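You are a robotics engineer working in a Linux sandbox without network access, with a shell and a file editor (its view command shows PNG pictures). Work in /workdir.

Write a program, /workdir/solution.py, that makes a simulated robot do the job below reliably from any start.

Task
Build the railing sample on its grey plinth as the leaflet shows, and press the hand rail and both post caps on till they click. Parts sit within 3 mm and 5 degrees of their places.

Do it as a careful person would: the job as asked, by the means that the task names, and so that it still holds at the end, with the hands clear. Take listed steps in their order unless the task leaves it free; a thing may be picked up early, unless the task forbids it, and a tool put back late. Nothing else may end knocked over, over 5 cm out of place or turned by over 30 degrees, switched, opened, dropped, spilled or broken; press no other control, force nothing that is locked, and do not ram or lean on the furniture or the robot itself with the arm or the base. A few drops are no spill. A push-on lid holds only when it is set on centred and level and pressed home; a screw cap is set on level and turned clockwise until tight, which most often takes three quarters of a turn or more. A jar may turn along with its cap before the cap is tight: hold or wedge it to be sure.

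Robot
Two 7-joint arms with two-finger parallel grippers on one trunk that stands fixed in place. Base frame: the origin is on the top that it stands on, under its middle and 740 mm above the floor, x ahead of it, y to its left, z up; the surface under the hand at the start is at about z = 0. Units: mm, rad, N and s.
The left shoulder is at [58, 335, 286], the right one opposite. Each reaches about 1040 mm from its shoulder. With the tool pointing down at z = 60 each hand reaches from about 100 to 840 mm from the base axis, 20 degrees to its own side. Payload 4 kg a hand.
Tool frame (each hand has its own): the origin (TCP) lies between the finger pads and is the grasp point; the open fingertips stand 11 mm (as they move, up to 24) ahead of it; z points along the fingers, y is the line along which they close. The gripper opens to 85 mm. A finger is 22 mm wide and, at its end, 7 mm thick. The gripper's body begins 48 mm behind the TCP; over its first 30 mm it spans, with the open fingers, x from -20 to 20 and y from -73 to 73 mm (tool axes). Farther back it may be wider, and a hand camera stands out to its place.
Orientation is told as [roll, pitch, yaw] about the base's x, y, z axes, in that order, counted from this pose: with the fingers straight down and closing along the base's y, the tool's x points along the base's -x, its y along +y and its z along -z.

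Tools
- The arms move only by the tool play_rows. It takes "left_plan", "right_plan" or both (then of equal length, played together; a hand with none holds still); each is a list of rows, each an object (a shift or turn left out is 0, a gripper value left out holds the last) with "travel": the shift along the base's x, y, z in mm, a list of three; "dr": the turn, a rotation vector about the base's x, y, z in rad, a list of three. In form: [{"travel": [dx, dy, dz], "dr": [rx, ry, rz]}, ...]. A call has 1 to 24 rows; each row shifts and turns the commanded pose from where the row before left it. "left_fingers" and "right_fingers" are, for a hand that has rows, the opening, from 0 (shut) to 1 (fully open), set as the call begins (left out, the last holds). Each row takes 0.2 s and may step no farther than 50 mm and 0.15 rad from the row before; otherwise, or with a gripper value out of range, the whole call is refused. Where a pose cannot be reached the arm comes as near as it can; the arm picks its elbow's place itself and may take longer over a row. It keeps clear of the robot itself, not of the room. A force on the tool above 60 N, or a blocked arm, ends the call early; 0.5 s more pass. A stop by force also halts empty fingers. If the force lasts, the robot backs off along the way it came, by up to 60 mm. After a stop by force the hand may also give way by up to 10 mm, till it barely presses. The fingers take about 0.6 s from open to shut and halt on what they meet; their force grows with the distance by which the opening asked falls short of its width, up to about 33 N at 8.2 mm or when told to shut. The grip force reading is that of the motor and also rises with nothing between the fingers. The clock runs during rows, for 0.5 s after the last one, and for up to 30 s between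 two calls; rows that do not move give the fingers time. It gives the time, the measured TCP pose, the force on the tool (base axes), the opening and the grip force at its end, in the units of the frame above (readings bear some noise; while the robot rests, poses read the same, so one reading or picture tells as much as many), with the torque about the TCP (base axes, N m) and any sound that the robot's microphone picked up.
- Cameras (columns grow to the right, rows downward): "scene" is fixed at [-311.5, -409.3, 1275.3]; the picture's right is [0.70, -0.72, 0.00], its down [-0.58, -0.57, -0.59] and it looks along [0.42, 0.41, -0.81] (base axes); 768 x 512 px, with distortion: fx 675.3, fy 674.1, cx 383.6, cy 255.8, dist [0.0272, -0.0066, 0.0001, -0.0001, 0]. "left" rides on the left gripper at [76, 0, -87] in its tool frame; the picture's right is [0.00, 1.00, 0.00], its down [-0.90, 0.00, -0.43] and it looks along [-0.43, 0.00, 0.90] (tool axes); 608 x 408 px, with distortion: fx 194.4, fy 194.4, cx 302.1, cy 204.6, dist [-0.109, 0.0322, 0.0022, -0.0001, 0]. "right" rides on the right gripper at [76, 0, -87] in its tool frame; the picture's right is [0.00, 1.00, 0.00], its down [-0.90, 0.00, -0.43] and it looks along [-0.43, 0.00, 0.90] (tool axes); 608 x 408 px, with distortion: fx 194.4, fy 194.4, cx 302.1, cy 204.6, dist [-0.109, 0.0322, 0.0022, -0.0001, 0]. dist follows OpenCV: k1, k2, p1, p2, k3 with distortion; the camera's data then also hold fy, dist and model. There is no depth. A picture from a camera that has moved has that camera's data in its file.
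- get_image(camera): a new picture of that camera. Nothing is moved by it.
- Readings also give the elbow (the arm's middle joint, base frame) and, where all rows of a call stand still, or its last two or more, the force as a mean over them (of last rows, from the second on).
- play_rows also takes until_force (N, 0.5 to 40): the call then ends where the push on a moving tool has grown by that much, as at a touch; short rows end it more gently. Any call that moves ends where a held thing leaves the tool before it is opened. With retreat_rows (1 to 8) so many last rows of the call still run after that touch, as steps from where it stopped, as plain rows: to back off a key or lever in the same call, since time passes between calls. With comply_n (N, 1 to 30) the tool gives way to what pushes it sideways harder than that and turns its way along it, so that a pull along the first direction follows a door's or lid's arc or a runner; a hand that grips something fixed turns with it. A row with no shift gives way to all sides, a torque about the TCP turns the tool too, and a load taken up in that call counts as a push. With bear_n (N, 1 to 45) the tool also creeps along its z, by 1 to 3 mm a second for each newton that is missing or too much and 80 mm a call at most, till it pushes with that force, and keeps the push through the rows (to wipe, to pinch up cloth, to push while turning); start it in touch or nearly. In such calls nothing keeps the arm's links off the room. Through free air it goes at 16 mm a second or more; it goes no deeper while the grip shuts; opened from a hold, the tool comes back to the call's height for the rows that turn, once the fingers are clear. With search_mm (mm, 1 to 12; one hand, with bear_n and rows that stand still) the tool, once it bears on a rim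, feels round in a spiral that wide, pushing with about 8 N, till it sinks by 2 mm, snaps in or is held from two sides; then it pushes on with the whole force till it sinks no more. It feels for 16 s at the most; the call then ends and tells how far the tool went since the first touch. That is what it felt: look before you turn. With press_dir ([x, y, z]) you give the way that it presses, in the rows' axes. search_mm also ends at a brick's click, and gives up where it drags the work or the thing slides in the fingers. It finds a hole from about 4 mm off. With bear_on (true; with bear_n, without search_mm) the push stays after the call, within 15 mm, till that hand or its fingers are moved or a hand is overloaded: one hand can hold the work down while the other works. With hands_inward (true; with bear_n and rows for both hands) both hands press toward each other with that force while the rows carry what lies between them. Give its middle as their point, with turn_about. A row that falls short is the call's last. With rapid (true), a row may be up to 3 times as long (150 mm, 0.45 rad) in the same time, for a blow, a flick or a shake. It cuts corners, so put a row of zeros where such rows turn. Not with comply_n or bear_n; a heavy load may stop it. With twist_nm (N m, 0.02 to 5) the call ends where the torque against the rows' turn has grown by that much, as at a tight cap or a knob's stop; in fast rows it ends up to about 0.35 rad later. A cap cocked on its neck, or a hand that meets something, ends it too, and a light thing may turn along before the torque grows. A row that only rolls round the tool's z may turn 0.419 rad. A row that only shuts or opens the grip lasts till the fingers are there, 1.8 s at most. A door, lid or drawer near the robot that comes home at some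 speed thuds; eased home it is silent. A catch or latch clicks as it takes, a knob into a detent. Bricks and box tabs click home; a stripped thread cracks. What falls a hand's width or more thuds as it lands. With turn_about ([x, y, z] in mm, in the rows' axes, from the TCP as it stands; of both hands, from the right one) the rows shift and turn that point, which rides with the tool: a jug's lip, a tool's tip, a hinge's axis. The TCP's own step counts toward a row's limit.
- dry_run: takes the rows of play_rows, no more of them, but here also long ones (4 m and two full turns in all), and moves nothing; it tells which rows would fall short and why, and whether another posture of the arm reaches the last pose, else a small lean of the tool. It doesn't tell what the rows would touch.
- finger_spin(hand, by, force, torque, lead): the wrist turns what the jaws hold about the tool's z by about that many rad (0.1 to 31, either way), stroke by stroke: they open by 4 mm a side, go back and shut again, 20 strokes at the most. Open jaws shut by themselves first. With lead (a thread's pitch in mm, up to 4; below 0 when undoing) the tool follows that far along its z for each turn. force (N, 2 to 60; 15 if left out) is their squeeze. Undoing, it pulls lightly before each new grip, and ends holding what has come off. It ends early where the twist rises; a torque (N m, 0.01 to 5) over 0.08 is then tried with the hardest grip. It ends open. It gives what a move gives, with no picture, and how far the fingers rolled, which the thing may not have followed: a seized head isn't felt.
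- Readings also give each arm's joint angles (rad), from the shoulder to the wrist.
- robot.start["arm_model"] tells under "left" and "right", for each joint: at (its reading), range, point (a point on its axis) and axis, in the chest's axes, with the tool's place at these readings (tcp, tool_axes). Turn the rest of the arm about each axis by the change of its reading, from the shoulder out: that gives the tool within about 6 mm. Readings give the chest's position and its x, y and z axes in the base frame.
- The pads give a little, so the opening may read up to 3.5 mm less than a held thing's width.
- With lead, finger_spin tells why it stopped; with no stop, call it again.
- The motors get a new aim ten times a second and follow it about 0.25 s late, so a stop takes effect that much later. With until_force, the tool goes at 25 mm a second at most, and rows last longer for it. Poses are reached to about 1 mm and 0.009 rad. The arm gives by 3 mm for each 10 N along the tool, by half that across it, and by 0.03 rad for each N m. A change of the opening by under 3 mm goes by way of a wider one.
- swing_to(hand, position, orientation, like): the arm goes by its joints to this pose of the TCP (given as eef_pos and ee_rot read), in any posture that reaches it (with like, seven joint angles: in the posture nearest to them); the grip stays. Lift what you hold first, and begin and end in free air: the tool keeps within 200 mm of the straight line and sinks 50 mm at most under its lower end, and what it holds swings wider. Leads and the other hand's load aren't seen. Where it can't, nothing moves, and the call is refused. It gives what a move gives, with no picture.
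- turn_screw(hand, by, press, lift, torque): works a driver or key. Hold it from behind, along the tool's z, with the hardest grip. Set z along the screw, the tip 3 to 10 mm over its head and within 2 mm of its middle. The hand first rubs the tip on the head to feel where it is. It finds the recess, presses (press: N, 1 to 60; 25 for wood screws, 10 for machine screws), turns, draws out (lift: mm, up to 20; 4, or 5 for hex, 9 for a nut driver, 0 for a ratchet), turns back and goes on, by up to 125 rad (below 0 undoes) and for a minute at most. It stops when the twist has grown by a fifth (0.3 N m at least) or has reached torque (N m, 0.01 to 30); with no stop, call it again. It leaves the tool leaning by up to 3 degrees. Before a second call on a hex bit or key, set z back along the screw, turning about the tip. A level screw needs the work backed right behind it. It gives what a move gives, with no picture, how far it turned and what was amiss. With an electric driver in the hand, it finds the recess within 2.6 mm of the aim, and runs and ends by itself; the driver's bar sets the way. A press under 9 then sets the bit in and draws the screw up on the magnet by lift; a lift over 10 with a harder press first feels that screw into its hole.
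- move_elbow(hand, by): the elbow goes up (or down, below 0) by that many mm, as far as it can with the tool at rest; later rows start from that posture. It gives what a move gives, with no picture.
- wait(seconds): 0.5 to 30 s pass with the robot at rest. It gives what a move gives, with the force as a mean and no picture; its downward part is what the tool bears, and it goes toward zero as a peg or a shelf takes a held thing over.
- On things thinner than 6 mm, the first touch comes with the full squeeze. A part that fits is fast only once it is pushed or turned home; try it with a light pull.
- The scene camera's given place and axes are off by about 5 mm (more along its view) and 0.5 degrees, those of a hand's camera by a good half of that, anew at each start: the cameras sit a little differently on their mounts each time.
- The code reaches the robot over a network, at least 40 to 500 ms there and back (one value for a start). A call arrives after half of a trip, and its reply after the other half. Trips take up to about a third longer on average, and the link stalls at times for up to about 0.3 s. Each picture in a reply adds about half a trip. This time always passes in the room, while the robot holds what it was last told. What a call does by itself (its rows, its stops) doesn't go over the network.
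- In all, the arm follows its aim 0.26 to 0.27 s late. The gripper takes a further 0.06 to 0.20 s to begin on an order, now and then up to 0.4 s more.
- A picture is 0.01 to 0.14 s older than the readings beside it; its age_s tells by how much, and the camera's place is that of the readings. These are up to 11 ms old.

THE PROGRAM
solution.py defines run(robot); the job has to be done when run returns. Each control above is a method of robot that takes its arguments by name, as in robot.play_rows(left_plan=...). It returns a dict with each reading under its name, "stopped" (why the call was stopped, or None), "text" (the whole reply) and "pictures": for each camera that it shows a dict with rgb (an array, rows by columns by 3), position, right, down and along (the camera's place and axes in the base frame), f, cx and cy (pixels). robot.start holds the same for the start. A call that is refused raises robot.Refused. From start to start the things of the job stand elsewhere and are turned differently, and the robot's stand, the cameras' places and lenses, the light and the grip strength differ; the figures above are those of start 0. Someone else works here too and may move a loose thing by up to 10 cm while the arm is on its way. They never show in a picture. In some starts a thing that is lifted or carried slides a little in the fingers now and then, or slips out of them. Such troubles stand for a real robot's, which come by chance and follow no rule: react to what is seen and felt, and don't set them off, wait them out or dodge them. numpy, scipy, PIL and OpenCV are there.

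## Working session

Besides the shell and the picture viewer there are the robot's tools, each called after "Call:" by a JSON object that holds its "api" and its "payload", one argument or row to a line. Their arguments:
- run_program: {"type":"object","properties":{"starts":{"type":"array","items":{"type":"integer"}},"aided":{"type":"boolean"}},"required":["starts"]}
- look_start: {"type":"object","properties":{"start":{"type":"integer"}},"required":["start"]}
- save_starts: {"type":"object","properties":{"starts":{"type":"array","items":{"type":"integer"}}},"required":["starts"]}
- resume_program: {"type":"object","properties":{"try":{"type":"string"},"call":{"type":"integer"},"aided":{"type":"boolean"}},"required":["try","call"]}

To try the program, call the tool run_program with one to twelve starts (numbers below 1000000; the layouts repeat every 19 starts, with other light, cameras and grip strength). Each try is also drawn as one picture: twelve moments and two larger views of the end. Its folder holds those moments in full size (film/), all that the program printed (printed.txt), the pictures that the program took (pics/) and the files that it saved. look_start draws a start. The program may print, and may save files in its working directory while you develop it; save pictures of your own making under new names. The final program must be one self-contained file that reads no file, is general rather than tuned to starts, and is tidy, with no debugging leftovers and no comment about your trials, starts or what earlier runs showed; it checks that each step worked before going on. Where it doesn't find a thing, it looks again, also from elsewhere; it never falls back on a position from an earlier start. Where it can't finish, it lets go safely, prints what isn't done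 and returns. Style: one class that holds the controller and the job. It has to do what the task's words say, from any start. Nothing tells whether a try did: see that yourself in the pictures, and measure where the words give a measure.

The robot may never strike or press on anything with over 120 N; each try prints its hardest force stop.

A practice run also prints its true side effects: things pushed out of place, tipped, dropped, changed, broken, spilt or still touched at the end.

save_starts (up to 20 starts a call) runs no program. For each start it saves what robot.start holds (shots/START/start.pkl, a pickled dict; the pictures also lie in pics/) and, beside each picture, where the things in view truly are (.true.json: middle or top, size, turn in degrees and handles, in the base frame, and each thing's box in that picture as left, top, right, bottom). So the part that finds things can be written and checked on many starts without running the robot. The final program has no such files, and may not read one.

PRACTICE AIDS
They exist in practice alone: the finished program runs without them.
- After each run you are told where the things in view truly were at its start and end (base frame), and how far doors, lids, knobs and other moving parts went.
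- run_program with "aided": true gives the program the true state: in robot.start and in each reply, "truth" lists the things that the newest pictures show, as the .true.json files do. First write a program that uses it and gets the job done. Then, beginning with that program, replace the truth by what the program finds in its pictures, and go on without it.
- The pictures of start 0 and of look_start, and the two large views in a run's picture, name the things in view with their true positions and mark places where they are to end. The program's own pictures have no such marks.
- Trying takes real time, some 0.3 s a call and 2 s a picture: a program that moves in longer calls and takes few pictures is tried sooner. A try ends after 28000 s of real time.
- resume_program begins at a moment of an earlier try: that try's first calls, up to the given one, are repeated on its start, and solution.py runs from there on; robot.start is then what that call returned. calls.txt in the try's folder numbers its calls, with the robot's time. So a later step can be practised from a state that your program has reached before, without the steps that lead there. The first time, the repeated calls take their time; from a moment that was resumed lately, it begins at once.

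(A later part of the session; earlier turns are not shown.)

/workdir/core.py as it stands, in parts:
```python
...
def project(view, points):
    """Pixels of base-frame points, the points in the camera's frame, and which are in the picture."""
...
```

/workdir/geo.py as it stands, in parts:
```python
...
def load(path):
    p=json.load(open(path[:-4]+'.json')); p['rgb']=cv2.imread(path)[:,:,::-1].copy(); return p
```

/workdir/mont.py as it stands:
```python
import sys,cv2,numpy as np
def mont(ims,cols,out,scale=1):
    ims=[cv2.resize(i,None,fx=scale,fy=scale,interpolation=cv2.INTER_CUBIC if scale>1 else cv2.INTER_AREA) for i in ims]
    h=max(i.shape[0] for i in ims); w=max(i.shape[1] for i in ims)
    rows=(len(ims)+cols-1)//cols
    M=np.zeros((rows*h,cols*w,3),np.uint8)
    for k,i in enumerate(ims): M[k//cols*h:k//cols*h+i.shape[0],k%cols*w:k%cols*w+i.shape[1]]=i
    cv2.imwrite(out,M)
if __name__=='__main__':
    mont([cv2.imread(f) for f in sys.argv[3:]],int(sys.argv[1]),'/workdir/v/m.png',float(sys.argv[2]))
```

Call:
{"api": "run_program", "payload": {
  "starts": [57,59,64,67,68,73,75,63,65,69,71]
}}

```text
start 57: the program ran to its end; ended at 1428 s after 778 calls; force stops 0; side effects: none; picture: runs/024_start57/film.png
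truly, at the start (base frame, mm): post skirt middle [181.0, 308.0, 9.0], turned 42.0 degrees; post sleeve middle [165.0, 90.0, 95.0], turned 176.0 degrees; foot block middle [115.0, 452.0, 12.0], turned 115.0 degrees; amber post light middle [69.0, -123.0, 21.0], turned 148.0 degrees; post skirt middle [473.0, 230.0, 9.0], turned -13.0 degrees; post sleeve middle [358.0, -250.0, 95.0], turned -148.0 degrees; foot block middle [121.0, 147.0, 12.0], turned 117.0 degrees; amber post light middle [22.0, 100.0, 21.0], turned 137.0 degrees; thick bottom rail middle [329.0, 470.0, 14.0], turned 2.0 degrees; silver top rail middle [341.0, 553.0, 9.0], turned 0.0 degrees; black baluster middle [215.0, -47.0, 71.0], turned -103.0 degrees; black baluster middle [251.0, -55.0, 71.0], turned -103.0 degrees; black baluster middle [286.0, -63.0, 71.0], turned -103.0 degrees; black baluster middle [321.0, -71.0, 71.0], turned -103.0 degrees; black baluster middle [356.0, -79.0, 71.0], turned -103.0 degrees; black baluster middle [391.0, -87.0, 71.0], turned -103.0 degrees
truly, at the end (base frame, mm): post skirt middle [336.0, 370.0, 37.0], turned 0.0 degrees; post sleeve middle [337.0, 363.0, 127.0], turned -90.0 degrees; foot block middle [337.0, 275.0, 40.0], turned -1.0 degrees; amber post light middle [337.0, 69.0, 231.0], turned -180.0 degrees; post skirt middle [336.0, 69.0, 37.0], turned -90.0 degrees; post sleeve middle [336.0, 77.0, 127.0], turned 90.0 degrees; amber post light middle [336.0, 369.0, 231.0], turned 90.0 degrees; thick bottom rail middle [336.0, 219.0, 65.0], turned -90.0 degrees; black baluster middle [337.0, 188.0, 120.0], turned -48.0 degrees; black baluster middle [336.0, 250.0, 120.0], turned -62.0 degrees; black baluster middle [336.0, 126.0, 120.0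], turned -52.0 degrees; black baluster middle [337.0, 157.0, 120.0], turned -63.0 degrees; black baluster middle [336.0, 219.0, 120.0], turned -44.0 degrees; black baluster middle [336.0, 281.0, 120.0], turned -34.0 degrees; black baluster middle [336.0, 312.0, 120.0], turned -31.0 degrees; post cap middle [337.0, 69.0, 257.0], turned -90.0 degrees
Trying again: the left arm finds no free way.
Trying again: the block is not where it was.
Trying again: the hand rail has slid in the fingers.
The railing is built.
built 20 cpu 215

start 59: the program ran to its end; ended at 1231 s after 599 calls; force stops 0; side effects: none; picture: runs/024_start59/film.png
truly, at the start (base frame, mm): post skirt middle [238.0, 204.0, 9.0], turned -97.0 degrees; post sleeve middle [86.0, -205.0, 95.0], turned -108.0 degrees; foot block middle [223.0, -14.0, 12.0], turned 117.0 degrees; amber post light middle [507.0, -166.0, 21.0], turned -79.0 degrees; post skirt middle [274.0, -130.0, 9.0], turned 51.0 degrees; post sleeve middle [603.0, -109.0, 95.0], turned -96.0 degrees; foot block middle [196.0, 138.0, 12.0], turned -6.0 degrees; amber post light middle [258.0, 85.0, 21.0], turned 96.0 degrees; thick bottom rail middle [392.0, 336.0, 14.0], turned 4.0 degrees; silver top rail middle [407.0, 388.0, 9.0], turned 0.0 degrees; black baluster middle [235.0, -286.0, 71.0], turned -96.0 degrees; black baluster middle [271.0, -290.0, 71.0], turned -96.0 degrees; black baluster middle [306.0, -293.0, 71.0], turned -96.0 degrees; black baluster middle [342.0, -297.0, 71.0], turned -96.0 degrees; black baluster middle [378.0, -300.0, 71.0], turned -96.0 degrees; black baluster middle [414.0, -304.0, 71.0], turned -96.0 degrees
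truly, at the end (base frame, mm): post skirt middle [387.0, -80.0, 37.0], turned -90.0 degrees; post sleeve middle [387.0, -73.0, 127.0], turned 90.0 degrees; amber post light middle [386.0, -80.0, 231.0], turned -91.0 degrees; post skirt middle [387.0, 221.0, 37.0], turned 90.0 degrees; post sleeve middle [387.0, 214.0, 127.0], turned -90.0 degrees; foot block middle [387.0, 16.0, 40.0], turned 90.0 degrees; amber post light middle [387.0, 220.0, 231.0], turned 90.0 degrees; thick bottom rail middle [387.0, 71.0, 65.0], turned -90.0 degrees; black baluster middle [388.0, 133.0, 120.0], turned -25.0 degrees; black baluster middle [387.0, 71.0, 120.0], turned -13.0 degrees; black baluster middle [388.0, 164.0, 120.0], turned 31.0 degrees; black baluster middle [387.0, 9.0, 120.0], turned -34.0 degrees; black baluster middle [387.0, 40.0, 120.0], turned -40.0 degrees; black baluster middle [386.0, -22.0, 120.0], turned -97.0 degrees; black baluster middle [387.0, 102.0, 120.0], turned -53.0 degrees; post cap middle [387.0, 220.0, 257.0], turned 180.0 degrees
Trying again: the skirt is not where it was.
The railing is built.
built 20 cpu 309

start 64: the program ran to its end; ended at 1440 s after 674 calls; force stops 0; side effects: none; picture: runs/024_start64/film.png
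truly, at the start (base frame, mm): post skirt middle [258.0, 113.0, 9.0], turned -80.0 degrees; post sleeve middle [607.0, -251.0, 95.0], turned 164.0 degrees; foot block middle [517.0, -133.0, 12.0], turned -71.0 degrees; amber post light middle [241.0, -70.0, 21.0], turned 180.0 degrees; post skirt middle [503.0, -22.0, 9.0], turned -21.0 degrees; post sleeve middle [635.0, -392.0, 95.0], turned -21.0 degrees; foot block middle [256.0, -225.0, 12.0], turned -118.0 degrees; amber post light middle [186.0, -215.0, 21.0], turned -168.0 degrees; thick bottom rail middle [383.0, 220.0, 14.0], turned 8.0 degrees; silver top rail middle [390.0, 323.0, 9.0], turned 0.0 degrees; black baluster middle [267.0, -379.0, 71.0], turned -88.0 degrees; black baluster middle [303.0, -377.0, 71.0], turned -88.0 degrees; black baluster middle [339.0, -376.0, 71.0], turned -88.0 degrees; black baluster middle [375.0, -374.0, 71.0], turned -88.0 degrees; black baluster middle [411.0, -373.0, 71.0], turned -88.0 degrees; black baluster middle [447.0, -371.0, 71.0], turned -88.0 degrees
truly, at the end (base frame, mm): post skirt middle [387.0, 120.0, 37.0], turned 0.0 degrees; post sleeve middle [386.0, 113.0, 127.0], turned -90.0 degrees; foot block middle [387.0, -85.0, 40.0], turned -90.0 degrees; amber post light middle [386.0, 120.0, 231.0], turned -180.0 degrees; post skirt middle [387.0, -181.0, 37.0], turned -90.0 degrees; post sleeve middle [387.0, -173.0, 127.0], turned 90.0 degrees; foot block middle [387.0, 25.0, 40.0], turned -180.0 degrees; amber post light middle [387.0, -181.0, 231.0], turned -180.0 degrees; thick bottom rail middle [386.0, -30.0, 65.0], turned -90.0 degrees; silver top rail middle [386.0, -30.0, 177.0], turned -90.0 degrees; black baluster middle [386.0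, -123.0, 120.0], turned 0.0 degrees; black baluster middle [386.0, 63.0, 120.0], turned 36.0 degrees; black baluster middle [386.0, 32.0, 120.0], turned -37.0 degrees; black baluster middle [386.0, 1.0, 120.0], turned -39.0 degrees; black baluster middle [386.0, -30.0, 120.0], turned -41.0 degrees; black baluster middle [386.0, -61.0, 120.0], turned -46.0 degrees
Trying again: the skirt has slid in the fingers.
Trying again: the skirt has slid in the fingers.
Trying again: the sleeve slipped out of the fingers.
Trying again: the baluster slipped out of the fingers.
Trying again: the baluster slipped out of the fingers.
The railing is built.
built 20 cpu 281

start 67: the program ran to its end; ended at 1796 s after 906 calls; force stops 0; side effects: none; picture: runs/024_start67/film.png
truly, at the start (base frame, mm): post skirt middle [130.0, 245.0, 9.0], turned -72.0 degrees; post sleeve middle [496.0, 226.0, 95.0], turned 122.0 degrees; foot block middle [187.0, 164.0, 12.0], turned 46.0 degrees; amber post light middle [300.0, -337.0, 21.0], turned -18.0 degrees; post skirt middle [480.0, -95.0, 9.0], turned -66.0 degrees; post sleeve middle [616.0, 80.0, 95.0], turned -42.0 degrees; foot block middle [214.0, -131.0, 12.0], turned 74.0 degrees; amber post light middle [227.0, 40.0, 21.0], turned 159.0 degrees; thick bottom rail middle [407.0, 425.0, 14.0], turned 0.0 degrees; silver top rail middle [333.0, 522.0, 9.0], turned -14.0 degrees; black baluster middle [382.0, -186.0, 71.0], turned -121.0 degrees; black baluster middle [413.0, -204.0, 71.0], turned -121.0 degrees; black baluster middle [444.0, -223.0, 71.0], turned -121.0 degrees; black baluster middle [475.0, -241.0, 71.0], turned -121.0 degrees; black baluster middle [506.0, -260.0, 71.0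], turned -121.0 degrees; black baluster middle [537.0, -278.0, 71.0], turned -121.0 degrees
truly, at the end (base frame, mm): post skirt middle [387.0, 320.0, 37.0], turned -90.0 degrees; post sleeve middle [387.0, 27.0, 127.0], turned 91.0 degrees; amber post light middle [387.0, 320.0, 231.0], turned 90.0 degrees; post skirt middle [387.0, 20.0, 37.0], turned 0.0 degrees; post sleeve middle [387.0, 313.0, 127.0], turned -90.0 degrees; amber post light middle [387.0, 21.0, 231.0], turned -179.0 degrees; thick bottom rail middle [387.0, 171.0, 65.0], turned 90.0 degrees; black baluster middle [387.0, 264.0, 120.0], turned -74.0 degrees; black baluster middle [387.0, 232.0, 120.0], turned -106.0 degrees; black baluster middle [387.0, 139.0, 120.0], turned -63.0 degrees; black baluster middle [387.0, 170.0, 120.0], turned -28.0 degrees; black baluster middle [387.0, 202.0, 120.0], turned -24.0 degrees; post cap middle [387.0, 320.0, 257.0], turned 90.0 degrees; post cap middle [387.0, 21.0, 257.0], turned 90.0 degrees; brown hand rail middle [387.0, 170.0, 187.0], turned -90.0 degrees; gold hub middle [209.0, -575.0, 17.0], turned -90.0 degrees
Trying again: the sleeve slipped out of the fingers.
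Trying again: the bottom rail has slid in the fingers.
Trying again: the baluster slipped out of the fingers.
Trying again: the baluster slipped out of the fingers.
Trying again: the right arm finds no free way.
Trying again: the hand rail had to be drawn into the open.
Trying again: the hand rail does not go on.
Trying again: the cap had to be drawn into the open.
Trying again: the cap had to be drawn into the open.
Trying again: the cap had to be drawn into the open.
The railing is built.
built 20 cpu 467

start 68: the program ran to its end; ended at 1488 s after 705 calls; force stops 0; side effects: none; picture: runs/024_start68/film.png
truly, at the start (base frame, mm): post skirt middle [104.0, 137.0, 9.0], turned 140.0 degrees; post sleeve middle [226.0, 58.0, 95.0], turned 150.0 degrees; foot block middle [487.0, 243.0, 12.0], turned -173.0 degrees; amber post light middle [99.0, 27.0, 21.0], turned -70.0 degrees; post skirt middle [464.0, -418.0, 9.0], turned 99.0 degrees; post sleeve middle [492.0, -51.0, 95.0], turned 69.0 degrees; foot block middle [373.0, -161.0, 12.0], turned -90.0 degrees; amber post light middle [579.0, -124.0, 21.0], turned -23.0 degrees; thick bottom rail middle [352.0, 324.0, 14.0], turned 4.0 degrees; silver top rail middle [403.0, 389.0, 9.0], turned 1.0 degrees; black baluster middle [300.0, -280.0, 71.0], turned -96.0 degrees; black baluster middle [336.0, -284.0, 71.0], turned -96.0 degrees; black baluster middle [372.0, -287.0, 71.0], turned -96.0 degrees; black baluster middle [407.0, -291.0, 71.0], turned -96.0 degrees; black baluster middle [443.0, -294.0, 71.0], turned -96.0 degrees; black baluster middle [479.0, -298.0, 71.0], turned -96.0 degrees
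truly, at the end (base frame, mm): post skirt middle [388.0, 220.0, 37.0], turned 0.0 degrees; post sleeve middle [387.0, 214.0, 127.0], turned -90.0 degrees; foot block middle [387.0, 125.0, 40.0], turned 180.0 degrees; amber post light middle [387.0, 220.0, 231.0], turned 0.0 degrees; post skirt middle [388.0, -80.0, 37.0], turned 180.0 degrees; post sleeve middle [387.0, -73.0, 127.0], turned 90.0 degrees; foot block middle [387.0, 15.0, 40.0], turned -90.0 degrees; amber post light middle [387.0, -80.0, 231.0], turned 0.0 degrees; thick bottom rail middle [388.0, 71.0, 65.0], turned -90.0 degrees; silver top rail middle [387.0, 71.0, 177.0], turned -90.0 degrees; black baluster middle [388.0, 165.0, 120.0], turned 0.0 degrees; black baluster middle [388.0, 133.0, 120.0], turned 11.0 degrees; black baluster middle [388.0, 102.0, 120.0], turned -6.0 degrees; black baluster middle [388.0, 10.0, 120.0], turned -45.0 degrees; black baluster middle [388.0, 41.0, 120.0], turned -26.0 degrees; black baluster middle [388.0, 71.0, 120.0], turned -37.0 degrees
Trying again: the cap had to be drawn into the open.
Trying again: the cap had to be drawn into the open.
Trying again: the cap had to be drawn into the open.
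Trying again: the cap had to be drawn into the open.
Trying again: the cap had to be drawn into the open.
Trying again: the cap had to be drawn into the open.
Trying again: the cap had to be drawn into the open.
Trying again: the cap had to be drawn into the open.
The railing is built.
built 20 cpu 346

start 73: the program ran to its end; ended at 803 s after 252 calls; force stops 0; side effects: none; picture: runs/024_start73/film.png
truly, at the start (base frame, mm): post skirt middle [129.0, 228.0, 9.0], turned 173.0 degrees; post sleeve middle [415.0, -382.0, 95.0], turned 133.0 degrees; foot block middle [112.0, 30.0, 12.0], turned 71.0 degrees; amber post light middle [105.0, -463.0, 21.0], turned -4.0 degrees; post skirt middle [566.0, -203.0, 9.0], turned 148.0 degrees; post sleeve middle [453.0, -204.0, 95.0], turned 15.0 degrees; foot block middle [153.0, -161.0, 12.0], turned 14.0 degrees; amber post light middle [218.0, -278.0, 21.0], turned 80.0 degrees; thick bottom rail middle [330.0, 173.0, 14.0], turned -8.0 degrees; silver top rail middle [339.0, 242.0, 9.0], turned 2.0 degrees; black baluster middle [220.0, -515.0, 71.0], turned -80.0 degrees; black baluster middle [256.0, -509.0, 71.0], turned -80.0 degrees; black baluster middle [291.0, -502.0, 71.0], turned -80.0 degrees; black baluster middle [327.0, -496.0, 71.0], turned -80.0 degrees; black baluster middle [362.0, -489.0, 71.0], turned -80.0 degrees; black baluster middle [397.0, -483.0, 71.0], turned -80.0 degrees
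truly, at the end (base frame, mm): post skirt middle [87.0, 285.0, 9.0], turned -172.0 degrees; post sleeve middle [415.0, -382.0, 95.0], turned 133.0 degrees; foot block middle [112.0, 30.0, 12.0], turned 71.0 degrees; amber post light middle [105.0, -463.0, 21.0], turned -4.0 degrees; post skirt middle [337.0, 69.0, 37.0], turned -90.0 degrees; post sleeve middle [453.0, -204.0, 95.0], turned 15.0 degrees; foot block middle [153.0, -161.0, 12.0], turned 14.0 degrees; amber post light middle [218.0, -278.0, 21.0], turned 80.0 degrees; thick bottom rail middle [330.0, 173.0, 14.0], turned -8.0 degrees; silver top rail middle [339.0, 242.0, 9.0], turned 2.0 degrees; black baluster middle [220.0, -515.0, 71.0], turned -80.0 degrees; black baluster middle [256.0, -509.0, 71.0], turned -80.0 degrees; black baluster middle [291.0, -502.0, 71.0], turned -80.0 degrees; black baluster middle [327.0, -496.0, 71.0], turned -80.0 degrees; black baluster middle [362.0, -489.0, 71.0], turned -80.0 degrees; black baluster middle [397.0, -483.0, 71.0], turned -80.0 degrees
Trying again: the skirt is not where it was.
Trying again: no grasp suits the skirt.
Trying again: no grasp suits the skirt.
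Trying again: no grasp suits the skirt.
Trying again: no grasp suits the skirt.
Trying again: no grasp suits the skirt.
Trying again: not to be found: skirt.
Trying again: no grasp suits the skirt.
Trying again: not to be found: skirt.
Trying again: no grasp suits the skirt.
Giving up: not to be found: skirt.
Not set on: 1 x skirt, 2 x block, 2 x sleeve, 1 x bottom rail, 7 x baluster, 1 x top rail, 1 x hand rail, 2 x light, 2 x cap.
built 1 cpu 556

start 75: the program ran to its end; ended at 11 s after 4 calls; force stops 0; side effects: none; picture: runs/024_start75/film.png
truly, at the start (base frame, mm): post skirt middle [230.0, 183.0, 9.0], turned 144.0 degrees; post sleeve middle [642.0, -169.0, 95.0], turned -7.0 degrees; foot block middle [214.0, -15.0, 12.0], turned 58.0 degrees; amber post light middle [127.0, 17.0, 21.0], turned -44.0 degrees; post skirt middle [538.0, -97.0, 9.0], turned 174.0 degrees; post sleeve middle [532.0, 12.0, 95.0], turned 76.0 degrees; foot block middle [388.0, -205.0, 12.0], turned -105.0 degrees; amber post light middle [68.0, -140.0, 21.0], turned -15.0 degrees; thick bottom rail middle [326.0, 304.0, 14.0], turned 0.0 degrees; silver top rail middle [402.0, 369.0, 9.0], turned 6.0 degrees; black baluster middle [426.0, -323.0, 71.0], turned -82.0 degrees; black baluster middle [461.0, -318.0, 71.0], turned -82.0 degrees; black baluster middle [497.0, -313.0, 71.0], turned -82.0 degrees; black baluster middle [533.0, -308.0, 71.0], turned -82.0 degrees; black baluster middle [568.0, -303.0, 71.0], turned -82.0 degrees; black baluster middle [604.0, -298.0, 71.0], turned -82.0 degrees
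truly, at the end (base frame, mm): post skirt middle [230.0, 183.0, 9.0], turned 144.0 degrees; post sleeve middle [642.0, -169.0, 95.0], turned -7.0 degrees; foot block middle [214.0, -15.0, 12.0], turned 58.0 degrees; amber post light middle [127.0, 17.0, 21.0], turned -44.0 degrees; post skirt middle [538.0, -97.0, 9.0], turned 174.0 degrees; post sleeve middle [532.0, 12.0, 95.0], turned 76.0 degrees; foot block middle [388.0, -205.0, 12.0], turned -105.0 degrees; amber post light middle [68.0, -140.0, 21.0], turned -15.0 degrees; thick bottom rail middle [326.0, 304.0, 14.0], turned 0.0 degrees; silver top rail middle [402.0, 369.0, 9.0], turned 6.0 degrees; black baluster middle [426.0, -323.0, 71.0], turned -82.0 degrees; black baluster middle [461.0, -318.0, 71.0], turned -82.0 degrees; black baluster middle [497.0, -313.0, 71.0], turned -82.0 degrees; black baluster middle [533.0, -308.0, 71.0], turned -82.0 degrees; black baluster middle [568.0, -303.0, 71.0], turned -82.0 degrees; black baluster middle [604.0, -298.0, 71.0], turned -82.0 degrees
Giving up: the right arm finds no free way.
Not set on: 2 x skirt, 2 x block, 2 x sleeve, 1 x bottom rail, 7 x baluster, 1 x top rail, 1 x hand rail, 2 x light, 2 x cap.
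built 0 cpu 3

start 63: the program ran to its end; ended at 991 s after 557 calls; force stops 0; side effects: none; picture: runs/024_start63/film.png
truly, at the start (base frame, mm): post skirt middle [161.0, 331.0, 9.0], turned -115.0 degrees; post sleeve middle [541.0, 185.0, 95.0], turned 163.0 degrees; foot block middle [92.0, 476.0, 12.0], turned 57.0 degrees; amber post light middle [210.0, 225.0, 21.0], turned 56.0 degrees; post skirt middle [147.0, 107.0, 9.0], turned -137.0 degrees; post sleeve middle [522.0, 421.0, 95.0], turned -160.0 degrees; foot block middle [228.0, 136.0, 12.0], turned -92.0 degrees; amber post light middle [268.0, 397.0, 21.0], turned -155.0 degrees; thick bottom rail middle [335.0, 717.0, 14.0], turned 6.0 degrees; silver top rail middle [396.0, 792.0, 9.0], turned -1.0 degrees; black baluster middle [406.0, 100.0, 71.0], turned -100.0 degrees; black baluster middle [441.0, 93.0, 71.0], turned -100.0 degrees; black baluster middle [477.0, 87.0, 71.0], turned -100.0 degrees; black baluster middle [512.0, 80.0, 71.0], turned -100.0 degrees; black baluster middle [548.0, 74.0, 71.0], turned -100.0 degrees; black baluster middle [583.0, 68.0, 71.0], turned -100.0 degrees
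truly, at the end (base frame, mm): post skirt middle [387.0, 620.0, 37.0], turned -90.0 degrees; post sleeve middle [387.0, 327.0, 127.0], turned 90.0 degrees; foot block middle [387.0, 525.0, 40.0], turned 0.0 degrees; amber post light middle [388.0, 319.0, 231.0], turned 90.0 degrees; post skirt middle [387.0, 319.0, 37.0], turned -180.0 degrees; post sleeve middle [387.0, 613.0, 127.0], turned -90.0 degrees; foot block middle [387.0, 415.0, 40.0], turned 0.0 degrees; amber post light middle [386.0, 620.0, 231.0], turned -90.0 degrees; thick bottom rail middle [387.0, 469.0, 65.0], turned -90.0 degrees; black baluster middle [387.0, 500.0, 120.0], turned -36.0 degrees; black baluster middle [387.0, 469.0, 120.0], turned -19.0 degrees; black baluster middle [387.0, 407.0, 120.0], turned -45.0 degrees; black baluster middle [387.0, 438.0, 120.0], turned -48.0 degrees; black baluster middle [387.0, 376.0, 120.0], turned -46.0 degrees; black baluster middle [387.0, 531.0, 120.0], turned -37.0 degrees; black baluster middle [387.0, 562.0, 120.0], turned -31.0 degrees
Trying again: the skirt is not where it was.
The railing is built.
built 20 cpu 157

start 65: the program ran to its end; ended at 1244 s after 605 calls; force stops 0; side effects: none; picture: runs/024_start65/film.png
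truly, at the start (base frame, mm): post skirt middle [267.0, 254.0, 9.0], turned 80.0 degrees; post sleeve middle [75.0, -88.0, 95.0], turned 10.0 degrees; foot block middle [627.0, 148.0, 12.0], turned 160.0 degrees; amber post light middle [181.0, -64.0, 21.0], turned 147.0 degrees; post skirt middle [170.0, 45.0, 9.0], turned 56.0 degrees; post sleeve middle [479.0, -74.0, 95.0], turned -91.0 degrees; foot block middle [485.0, -4.0, 12.0], turned 123.0 degrees; amber post light middle [515.0, -310.0, 21.0], turned -165.0 degrees; thick bottom rail middle [332.0, 410.0, 14.0], turned -1.0 degrees; silver top rail middle [392.0, 519.0, 9.0], turned 1.0 degrees; black baluster middle [278.0, -182.0, 71.0], turned -89.0 degrees; black baluster middle [314.0, -182.0, 71.0], turned -89.0 degrees; black baluster middle [350.0, -181.0, 71.0], turned -89.0 degrees; black baluster middle [386.0, -180.0, 71.0], turned -89.0 degrees; black baluster middle [422.0, -179.0, 71.0], turned -89.0 degrees; black baluster middle [458.0, -178.0, 71.0], turned -89.0 degrees
truly, at the end (base frame, mm): post skirt middle [387.0, 20.0, 37.0], turned 0.0 degrees; post sleeve middle [387.0, 27.0, 127.0], turned 90.0 degrees; amber post light middle [386.0, 20.0, 231.0], turned 180.0 degrees; post skirt middle [387.0, 320.0, 37.0], turned 0.0 degrees; post sleeve middle [387.0, 313.0, 127.0], turned -90.0 degrees; amber post light middle [386.0, 321.0, 231.0], turned -90.0 degrees; thick bottom rail middle [386.0, 169.0, 65.0], turned -90.0 degrees; black baluster middle [386.0, 262.0, 120.0], turned -23.0 degrees; black baluster middle [386.0, 169.0, 120.0], turned -35.0 degrees; black baluster middle [386.0, 107.0, 120.0], turned -27.0 degrees; black baluster middle [386.0, 76.0, 120.0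], turned -38.0 degrees; black baluster middle [386.0, 138.0, 120.0], turned -23.0 degrees; black baluster middle [386.0, 200.0, 120.0], turned -19.0 degrees; black baluster middle [387.0, 231.0, 120.0], turned 2.0 degrees; post cap middle [386.0, 20.0, 257.0], turned -180.0 degrees; post cap middle [386.0, 321.0, 257.0], turned -90.0 degrees
Trying again: the right arm finds no free way.
The railing is built.
built 20 cpu 180

start 69: the program ran to its end; ended at 1235 s after 572 calls; force stops 0; side effects: none; picture: runs/024_start69/film.png
truly, at the start (base frame, mm): post skirt middle [207.0, 492.0, 9.0], turned 178.0 degrees; post sleeve middle [138.0, -160.0, 95.0], turned -71.0 degrees; foot block middle [447.0, 399.0, 12.0], turned -17.0 degrees; amber post light middle [80.0, 144.0, 21.0], turned -141.0 degrees; post skirt middle [404.0, 53.0, 9.0], turned 81.0 degrees; post sleeve middle [605.0, 150.0, 95.0], turned 82.0 degrees; foot block middle [457.0, 334.0, 12.0], turned 80.0 degrees; amber post light middle [171.0, 314.0, 21.0], turned 83.0 degrees; thick bottom rail middle [353.0, 573.0, 14.0], turned 1.0 degrees; silver top rail middle [314.0, 647.0, 9.0], turned 2.0 degrees; black baluster middle [300.0, -105.0, 71.0], turned -78.0 degrees; black baluster middle [335.0, -98.0, 71.0], turned -78.0 degrees; black baluster middle [370.0, -90.0, 71.0], turned -78.0 degrees; black baluster middle [405.0, -83.0, 71.0], turned -78.0 degrees; black baluster middle [441.0, -75.0, 71.0], turned -78.0 degrees; black baluster middle [476.0, -67.0, 71.0], turned -78.0 degrees
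truly, at the end (base frame, mm): post skirt middle [337.0, 470.0, 37.0], turned 90.0 degrees; post sleeve middle [337.0, 463.0, 127.0], turned -90.0 degrees; foot block middle [337.0, 375.0, 40.0], turned 0.0 degrees; amber post light middle [338.0, 169.0, 231.0], turned -90.0 degrees; post skirt middle [338.0, 170.0, 37.0], turned 90.0 degrees; post sleeve middle [337.0, 177.0, 127.0], turned 90.0 degrees; foot block middle [337.0, 265.0, 40.0], turned 90.0 degrees; amber post light middle [171.0, 314.0, 21.0], turned 83.0 degrees; thick bottom rail middle [337.0, 319.0, 65.0], turned -90.0 degrees; silver top rail middle [337.0, 321.0, 177.0], turned -90.0 degrees; black baluster middle [337.0, 227.0, 120.0], turned 129.0 degrees; black baluster middle [337.0, 320.0, 120.0], turned -11.0 degrees; black baluster middle [337.0, 258.0, 120.0], turned -19.0 degrees; black baluster middle [337.0, 288.0, 120.0], turned -22.0 degrees; black baluster middle [337.0, 350.0, 120.0], turned -9.0 degrees; black baluster middle [336.0, 382.0, 120.0], turned -1.0 degrees
Trying again: the skirt has slid in the fingers.
Trying again: the block is not where it was.
Trying again: the baluster slipped out of the fingers.
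Trying again: no grasp suits the baluster.
Trying again: the left arm finds no free way.
Trying again: the left arm finds no free way.
Trying again: the left arm finds no free way.
Trying again: the left arm finds no free way.
Trying again: the left arm finds no free way.
Trying again: the left arm finds no free way.
Trying again: the left arm finds no free way.
Trying again: the left arm finds no free way.
Trying again: the left arm finds no free way.
Trying again: the left arm finds no free way.
Giving up: the left arm finds no free way.
Not set on: 1 x light, 2 x cap.
built 17 cpu 362

start 71: the program ran to its end; ended at 504 s after 96 calls; force stops 0; side effects: none; picture: runs/024_start71/film.png
truly, at the start (base frame, mm): post skirt middle [204.0, 254.0, 9.0], turned 94.0 degrees; post sleeve middle [154.0, -181.0, 95.0], turned 56.0 degrees; foot block middle [230.0, 64.0, 12.0], turned -107.0 degrees; amber post light middle [209.0, -64.0, 21.0], turned 148.0 degrees; post skirt middle [211.0, 141.0, 9.0], turned 49.0 degrees; post sleeve middle [442.0, -31.0, 95.0], turned 19.0 degrees; foot block middle [133.0, -19.0, 12.0], turned 118.0 degrees; amber post light middle [73.0, -73.0, 21.0], turned 160.0 degrees; thick bottom rail middle [263.0, 360.0, 14.0], turned -179.0 degrees; silver top rail middle [330.0, 424.0, 9.0], turned -7.0 degrees; black baluster middle [363.0, -316.0, 71.0], turned -71.0 degrees; black baluster middle [397.0, -304.0, 71.0], turned -71.0 degrees; black baluster middle [431.0, -293.0, 71.0], turned -71.0 degrees; black baluster middle [465.0, -281.0, 71.0], turned -71.0 degrees; black baluster middle [499.0, -269.0, 71.0], turned -71.0 degrees; black baluster middle [533.0, -258.0, 71.0], turned -71.0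 degrees
truly, at the end (base frame, mm): post skirt middle [146.0, 303.0, 9.0], turned 106.0 degrees; post sleeve middle [154.0, -181.0, 95.0], turned 56.0 degrees; foot block middle [230.0, 64.0, 12.0], turned -107.0 degrees; amber post light middle [209.0, -64.0, 21.0], turned 148.0 degrees; post skirt middle [337.0, 269.0, 37.0], turned 0.0 degrees; post sleeve middle [442.0, -31.0, 95.0], turned 19.0 degrees; foot block middle [133.0, -19.0, 12.0], turned 118.0 degrees; amber post light middle [73.0, -73.0, 21.0], turned 160.0 degrees; thick bottom rail middle [263.0, 360.0, 14.0], turned -179.0 degrees; silver top rail middle [330.0, 424.0, 9.0], turned -7.0 degrees; black baluster middle [363.0, -316.0, 71.0], turned -71.0 degrees; black baluster middle [397.0, -304.0, 71.0], turned -71.0 degrees; black baluster middle [431.0, -293.0, 71.0], turned -71.0 degrees; black baluster middle [465.0, -281.0, 71.0], turned -71.0 degrees; black baluster middle [499.0, -269.0, 71.0], turned -71.0 degrees; black baluster middle [533.0, -258.0, 71.0], turned -71.0 degrees
Trying again: the skirt is not where it was.
Trying again: the left arm finds no free way.
Trying again: the left arm finds no free way.
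Trying again: the right arm finds no free way.
Trying again: the left arm finds no free way.
Trying again: the right arm finds no free way.
Trying again: the right arm finds no free way.
Trying again: the left arm finds no free way.
Trying again: the right arm finds no free way.
Trying again: the right arm finds no free way.
Giving up: the left arm finds no free way.
Not set on: 1 x skirt, 2 x block, 2 x sleeve, 1 x bottom rail, 7 x baluster, 1 x top rail, 1 x hand rail, 2 x light, 2 x cap.
built 1 cpu 565
```

```bash
cd /workdir; cat runs/024_start75/log.txt | cut -c1-200; echo; grep -nE "PICK|TROUBLE|REFUSED|END|SETDOWN|DRAG|LOOK|FOUND|MISSING" runs/024_start71/log.txt | cut -c1-200; echo; grep -nE "PICK|TROUBLE|REFUSED|END|SETDOWN|DRAG|LOOK|FOUND|MISSING" runs/024_start73/log.txt | cut -c1-200 | head -24
```

```text
  #1 1s  l d=(0.0 0.0 1.0) > (432.9 155.0 362.8) F(-0.6 -0.5 -0.2) w 85.3 
  #2 3s  r d=(0.0 -0.1 64.1) > (462.8 -285.8 329.6) F(0.4 0.2 -0.6) w 85.2 
END 0
  #3 6s  r d=(0.1 -0.3 29.6) > (462.3 -286.7 359.8) F(-0.6 -0.8 -0.2) w 85.2 
  #4 11s sw r  > (145.5 -638.2 400.2) F(0.5 0.2 0.4) w 85.2 

18:MISSING []
20:PICK #27 skirt left (211.2 140.9 0.0) pitch -0.5 open 72 72 to (336.8 269.9 28.0) cost 5.6 cpu 89
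49:PICK #51 skirt left (204.2 254.2 0.0) pitch -0.5 open 72 72 to (336.4 -30.2 28.0) cost 4.9 cpu 92
58:TROUBLE #59 the skirt is not where it was at (205.1 231.8 50.3)
60:LOOK #60 [[204.0, 254.0]]
66:MISSING []
67:FOUND [('skirt', '(146.1 303.5 9.0)', '(-0.0 -0.0 1.0)')]
68:PICK #69 skirt left (146.1 303.5 0.0) pitch -0.6 open 72 72 to (336.6 -30.2 28.0) cost 6.9 cpu 105
70:TROUBLE #70 the left arm finds no free way at (344.8 291.2 290.2)
72:PICK #71 skirt left (146.1 303.5 0.0) pitch -0.6 open 72 72 to (336.6 -30.2 28.0) cost 9.9 cpu 124
74:TROUBLE #72 the left arm finds no free way at (344.0 290.4 335.5)
76:PICK #73 skirt right (146.1 303.5 0.0) pitch 0.5 open 72 72 to (336.6 -30.2 28.0) cost 12.9 cpu 143
79:TROUBLE #75 the right arm finds no free way at (113.9 523.1 449.9)
81:PICK #76 skirt left (146.1 303.5 0.0) pitch -0.6 open 72 72 to (336.6 -30.2 28.0) cost 12.9 cpu 186
83:TROUBLE #77 the left arm finds no free way at (114.2 523.2 493.5)
85:PICK #78 skirt right (146.1 303.5 0.0) pitch 0.7 open 72 72 to (336.6 -30.2 28.0) cost 14.9 cpu 252
88:TROUBLE #80 the right arm finds no free way at (113.5 522.9 449.9)
90:PICK #81 skirt right (146.1 303.5 0.0) pitch 0.5 open 72 72 to (336.6 -30.2 28.0) cost 15.9 cpu 298
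93:TROUBLE #83 the right arm finds no free way at (113.8 522.9 450.2)
95:PICK #84 skirt left (146.1 303.5 0.0) pitch -0.6 open 72 72 to (336.6 -30.2 28.0) cost 15.9 cpu 340
97:TROUBLE #85 the left arm finds no free way at (115.3 522.7 495.4)
99:PICK #86 skirt right (146.1 303.5 0.0) pitch 0.7 open 72 72 to (336.6 -30.2 28.0) cost 17.9 cpu 399
102:TROUBLE #88 the right arm finds no free way at (113.2 523.0 450.1)
104:PICK #89 skirt right (146.1 303.5 0.0) pitch 0.5 open 72 72 to (336.6 -30.2 28.0) cost 18.9 cpu 444
107:TROUBLE #91 the right arm finds no free way at (113.1 522.5 450.1)
109:PICK #92 skirt left (146.1 303.5 0.0) pitch -0.6 open 72 72 to (336.6 -30.2 28.0) cost 18.9 cpu 493
111:TROUBLE #93 the left arm finds no free way at (113.4 522.3 495.6)
112:END 1

16:MISSING []
18:PICK #25 skirt left (129.7 227.8 0.0) pitch -0.5 open 72 72 to (337.2 69.8 28.0) cost 5.9 cpu 86
24:TROUBLE #30 the skirt is not where it was at (127.1 205.2 51.1)
26:LOOK #31 [[130.0, 228.0]]
30:MISSING []
31:FOUND [('skirt', '(88.0 284.9 9.0)', '(-0.0 -0.0 1.0)')]
32:PICK #37 skirt right (566.6 -203.6 0.0) pitch 0.0 open 72 72 to (570.0 -200.0 0.0) cost 1.0 cpu 101
43:SETDOWN #47 skirt (570.0 -200.0 0.0) (0.0 0.0 1.0)
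50:PICK #53 skirt right (569.7 -200.6 0.0) pitch 0.5 open 72 72 to (336.8 69.9 28.0) cost 4.1 cpu 103
82:TROUBLE #81 no grasp suits the skirt
84:LOOK #82 [[88.0, 285.0]]
91:MISSING []
92:FOUND [('skirt', '(87.8 285.1 9.0)', '(-0.0 -0.0 1.0)')]
93:TROUBLE #91 no grasp suits the skirt
95:LOOK #92 [[88.0, 285.0]]
100:MISSING []
101:FOUND [('skirt', '(88.1 285.0 9.0)', '(-0.0 -0.0 1.0)')]
102:TROUBLE #99 no grasp suits the skirt
104:LOOK #100 [[88.0, 285.0]]
108:MISSING ['skirt']
113:MISSING []
114:FOUND [('skirt', '(87.6 287.0 15.7)', '(0.1 -0.3 0.9)')]
115:TROUBLE #114 no grasp suits the skirt
117:LOOK #115 [[87.0, 290.0]]
```

View /workdir/runs/024_start63/film.png

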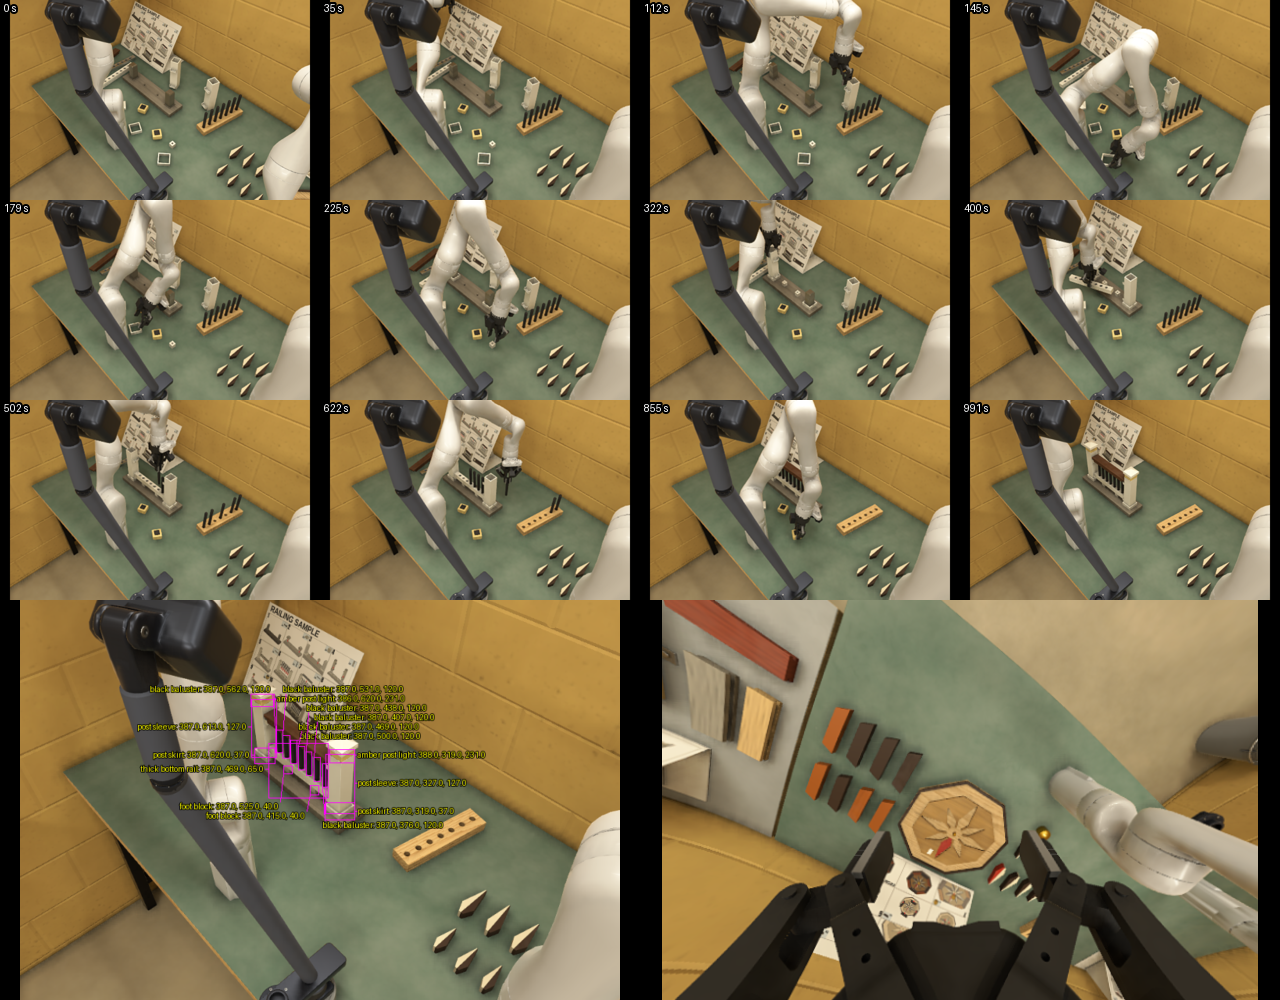

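```bash
cd /workdir && cat > t38.py <<'E'
from dv import *
run=sys.argv[1]; n=sys.argv[2]; spot=np.array([float(x) for x in sys.argv[3:6]])
V,area,T=pickle.load(open(f'runs/{run}/look_{n}.pkl','rb')); ims=[]
for v in sorted(V,key=lambda v:math.dist(v.camera[:3,3],spot))[:6]:
    u=project(v,spot)[0].astype(int).clip((80,80),(528,328)); im=cv2.resize((v.image[u[1]-80:u[1]+80,u[0]-80:u[0]+80,::-1]*1.2).clip(0,255).astype(np.uint8),None,fx=2.6,fy=2.6,interpolation=cv2.INTER_CUBIC); ims.append(im)
mont(ims,3,'v/m.png',1)
E
ls runs/024_start73/look*; python t38.py 024_start73 $(ls runs/024_start73/look* | sed 's/.*look_//;s/.pkl//' | sort -n | sed -n 2p) 80 295 10
```

```text
runs/024_start73/look_106.pkl
runs/024_start73/look_114.pkl
runs/024_start73/look_121.pkl
runs/024_start73/look_129.pkl
runs/024_start73/look_139.pkl
runs/024_start73/look_146.pkl
runs/024_start73/look_154.pkl
runs/024_start73/look_164.pkl
runs/024_start73/look_172.pkl
runs/024_start73/look_180.pkl
runs/024_start73/look_188.pkl
runs/024_start73/look_198.pkl
runs/024_start73/look_206.pkl
runs/024_start73/look_208.pkl
runs/024_start73/look_218.pkl
runs/024_start73/look_226.pkl
runs/024_start73/look_234.pkl
runs/024_start73/look_244.pkl
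runs/024_start73/look_37.pkl
runs/024_start73/look_91.pkl
runs/024_start73/look_99.pkl
```

View /workdir/v/m.png

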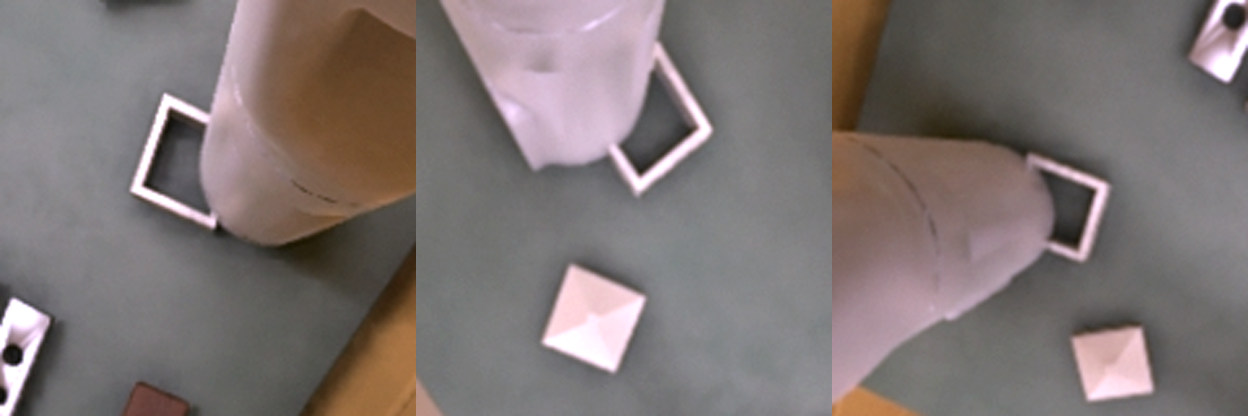

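```bash
cd /workdir && P="PICK|TROUBLE|REFUSED|END|SETDOWN|DRAG|FOUND|SLID|PROBE"; echo 68; grep -E "$P" runs/024_start68/log.txt | cut -c1-170 | tail -32; echo 67; grep -E "$P" runs/024_start67/log.txt | cut -c1-170 | tail -42
```

```text
68
PROBE #383 top rail at 9.3 True (1.3 0.0 -0.0)(0.0 -0.0 -0.0)
PICK #388 hand rail left (365.7 459.0 -0.0) pitch 0.0 open 58 58 to (387.3 69.5 175.7) cost 1.2 cpu 147
PROBE #414 hand rail at 6.7 True (1.3 0.0 0.0)(-0.0 -0.0 0.0)
PICK #419 light left (578.4 -124.5 -0.0) pitch 0.0 open 60 60 to (387.3 -80.4 209.6) cost 0.8 cpu 153
PICK #439 light left (98.9 26.8 -0.0) pitch 0.4 open 60 60 to (387.0 219.7 210.2) cost 3.0 cpu 155
PICK #462 cap left (168.6 238.7 0.0) pitch -0.4 open 70 70 to (386.9 219.3 243.9) cost 4.2 cpu 158
DRAG #482 cap right ['(289.5 529.6 82.4)', '(289.5 529.6 42.4)', '(289.5 474.6 42.4)'] (0.0 0.6 -0.8)
TROUBLE #493 the cap had to be drawn into the open
FOUND [('cap', '(290.3 545.1 15.3)', '(0.0 -0.0 1.0)')]
DRAG #501 cap right ['(290.3 531.4 82.4)', '(290.3 531.4 42.4)', '(317.8 483.7 42.4)'] (0.0 0.6 -0.8)
TROUBLE #513 the cap had to be drawn into the open
FOUND [('cap', '(297.3 541.3 15.3)', '(0.0 -0.0 1.0)')]
DRAG #521 cap right ['(297.3 527.6 82.4)', '(297.3 527.6 42.4)', '(269.8 480.0 42.4)'] (0.0 0.6 -0.8)
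TROUBLE #533 the cap had to be drawn into the open
FOUND [('cap', '(295.3 541.0 15.3)', '(0.0 0.0 1.0)')]
DRAG #541 cap right ['(295.3 527.3 82.4)', '(295.3 527.3 42.4)', '(322.8 479.7 42.4)'] (0.0 0.6 -0.8)
TROUBLE #551 the cap had to be drawn into the open
FOUND [('cap', '(298.2 540.3 15.3)', '(0.0 -0.0 1.0)')]
DRAG #559 cap right ['(298.2 526.6 82.4)', '(298.2 526.6 42.4)', '(298.2 471.6 42.4)'] (0.0 0.6 -0.8)
TROUBLE #571 the cap had to be drawn into the open
FOUND [('cap', '(297.9 541.8 15.3)', '(0.0 0.0 1.0)')]
DRAG #579 cap right ['(297.9 528.1 82.4)', '(297.9 528.1 42.4)', '(270.4 480.5 42.4)'] (0.0 0.6 -0.8)
TROUBLE #589 the cap had to be drawn into the open
FOUND [('cap', '(295.3 539.6 15.3)', '(0.0 0.0 1.0)')]
DRAG #597 cap left ['(295.3 532.5 82.2)', '(295.3 532.5 42.2)', '(322.8 484.8 42.2)'] (0.0 0.3 -1.0)
TROUBLE #604 the cap had to be drawn into the open
FOUND [('cap', '(297.5 537.1 15.3)', '(0.0 0.0 1.0)')]
DRAG #610 cap left ['(307.1 527.4 82.4)', '(307.1 527.4 42.4)', '(279.6 479.8 42.4)'] (-0.4 0.4 -0.8)
TROUBLE #617 the cap had to be drawn into the open
FOUND [('cap', '(286.0 524.3 15.2)', '(0.0 0.0 1.0)')]
PICK #622 cap left (286.0 524.3 -0.0) pitch -0.6 open 70 70 to (387.4 -80.7 242.9) cost 4.8 cpu 344
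END 20
67
PICK #294 baluster left (412.8 -205.2 8.0) pitch 0.0 open 30 30 to (386.4 77.6 55.8) cost 0.4 cpu 218
TROUBLE #309 the baluster slipped out of the fingers at (501.7 87.3 156.5)
FOUND [('baluster', '(491.1 77.9 21.7)', '(-1.0 -0.0 0.3)')]
PICK #318 baluster right (551.4 78.8 6.0) pitch 1.57 open 30 30 to (386.9 200.8 56.1) cost 10.1 cpu 232
TROUBLE #332 the right arm finds no free way at (534.5 76.2 58.3)
SETDOWN #332 baluster (465.5 55.5 6.8) (-0.0 1.0 -0.0)
PICK #340 baluster right (567.6 -297.1 8.0) pitch 0.0 open 30 30 to (386.3 77.6 55.8) cost 0.5 cpu 285
PICK #361 baluster right (474.7 -241.9 8.0) pitch 0.0 open 30 30 to (386.8 108.0 56.0) cost 0.4 cpu 289
PICK #385 baluster right (443.7 -223.6 8.0) pitch 0.0 open 30 30 to (386.9 139.3 56.4) cost 0.4 cpu 293
SLID #401 baluster still 0.37 True (-0.0 -0.0 -1.4)(0.1 -0.0 -0.0)
PICK #408 baluster right (505.6 -260.2 8.0) pitch 0.0 open 30 30 to (386.6 170.3 56.6) cost 0.5 cpu 300
PICK #430 baluster right (536.6 -278.6 8.0) pitch 0.0 open 30 30 to (387.2 201.4 56.9) cost 0.5 cpu 303
PICK #453 baluster left (525.6 27.5 6.8) pitch 0.79 open 30 30 to (387.5 263.6 57.1) cost 6.0 cpu 306
PICK #477 baluster left (463.9 57.1 6.8) pitch 1.37 open 30 30 to (510.0 160.0 0.0) cost 9.1 cpu 312
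SETDOWN #489 baluster (510.0 160.0 0.0) (0.0 0.0 1.0)
PICK #497 baluster left (509.5 160.6 0.0) pitch 0.0 open 30 30 to (387.9 232.9 57.0) cost 0.5 cpu 315
PICK #518 top rail left (333.1 522.2 0.0) pitch 0.0 open 44 44 to (386.9 170.1 168.1) cost 1.3 cpu 318
DRAG #546 hand rail left ['(266.5 617.5 80.1)', '(266.5 617.5 40.1)', '(239.0 569.9 40.1)'] (-0.2 0.2 -1.0)
TROUBLE #552 the hand rail had to be drawn into the open
FOUND [('hand rail', '(237.1 579.3 15.3)', '(0.0 -0.1 1.0)')]
PICK #557 hand rail left (236.9 579.9 3.0) pitch -0.2 open 58 58 to (387.5 169.4 176.0) cost 2.0 cpu 342
SLID #569 hand rail still 0.67 True (-6.1 0.4 -6.7)(-0.2 -0.3 0.8)
PROBE #610 hand rail at 35.1 False (0.0 0.0 0.0)(0.0 0.0 0.0)
PROBE #652 hand rail at 33.4 False (0.0 -0.0 0.0)(0.0 0.0 -0.0)
TROUBLE #653 the hand rail does not go on at (387.6 170.9 266.0)
SETDOWN #653 hand rail (270.0 220.0 0.0) (0.0 0.0 1.0)
PICK #660 hand rail left (269.9 227.3 -0.0) pitch -0.4 open 58 58 to (386.6 170.0 176.1) cost 3.2 cpu 352
PROBE #685 hand rail at 36.5 True (1.3 0.0 0.0)(0.0 0.0 0.0)
PICK #692 light left (226.8 40.0 -0.0) pitch 0.0 open 60 60 to (386.3 20.0 209.7) cost 0.8 cpu 356
PICK #712 light left (300.1 -337.1 -0.0) pitch 0.2 open 60 60 to (387.8 319.7 210.0) cost 3.5 cpu 359
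PICK #731 cap left (187.9 329.1 -0.0) pitch -0.4 open 70 70 to (387.8 319.6 244.0) cost 4.4 cpu 363
DRAG #754 cap left ['(46.5 450.0 82.4)', '(46.5 450.0 42.4)', '(-8.5 450.0 42.4)'] (0.4 -0.4 -0.8)
TROUBLE #764 the cap had to be drawn into the open
FOUND [('cap', '(51.7 437.5 15.2)', '(-0.0 0.0 1.0)')]
DRAG #774 cap left ['(61.4 447.2 82.4)', '(61.4 447.2 42.4)', '(6.4 447.2 42.4)'] (-0.4 -0.4 -0.8)
TROUBLE #783 the cap had to be drawn into the open
FOUND [('cap', '(-0.7 435.5 15.2)', '(0.0 0.0 1.0)')]
DRAG #790 cap left ['(-10.3 445.2 82.4)', '(-10.3 445.2 42.4)', '(37.3 472.7 42.4)'] (0.4 -0.4 -0.8)
TROUBLE #799 the cap had to be drawn into the open
FOUND [('cap', '(46.4 461.8 15.2)', '(0.0 0.0 1.0)')]
PICK #805 cap left (46.4 461.8 -0.0) pitch -0.4 open 70 70 to (386.6 19.6 243.6) cost 5.0 cpu 462
END 20
```

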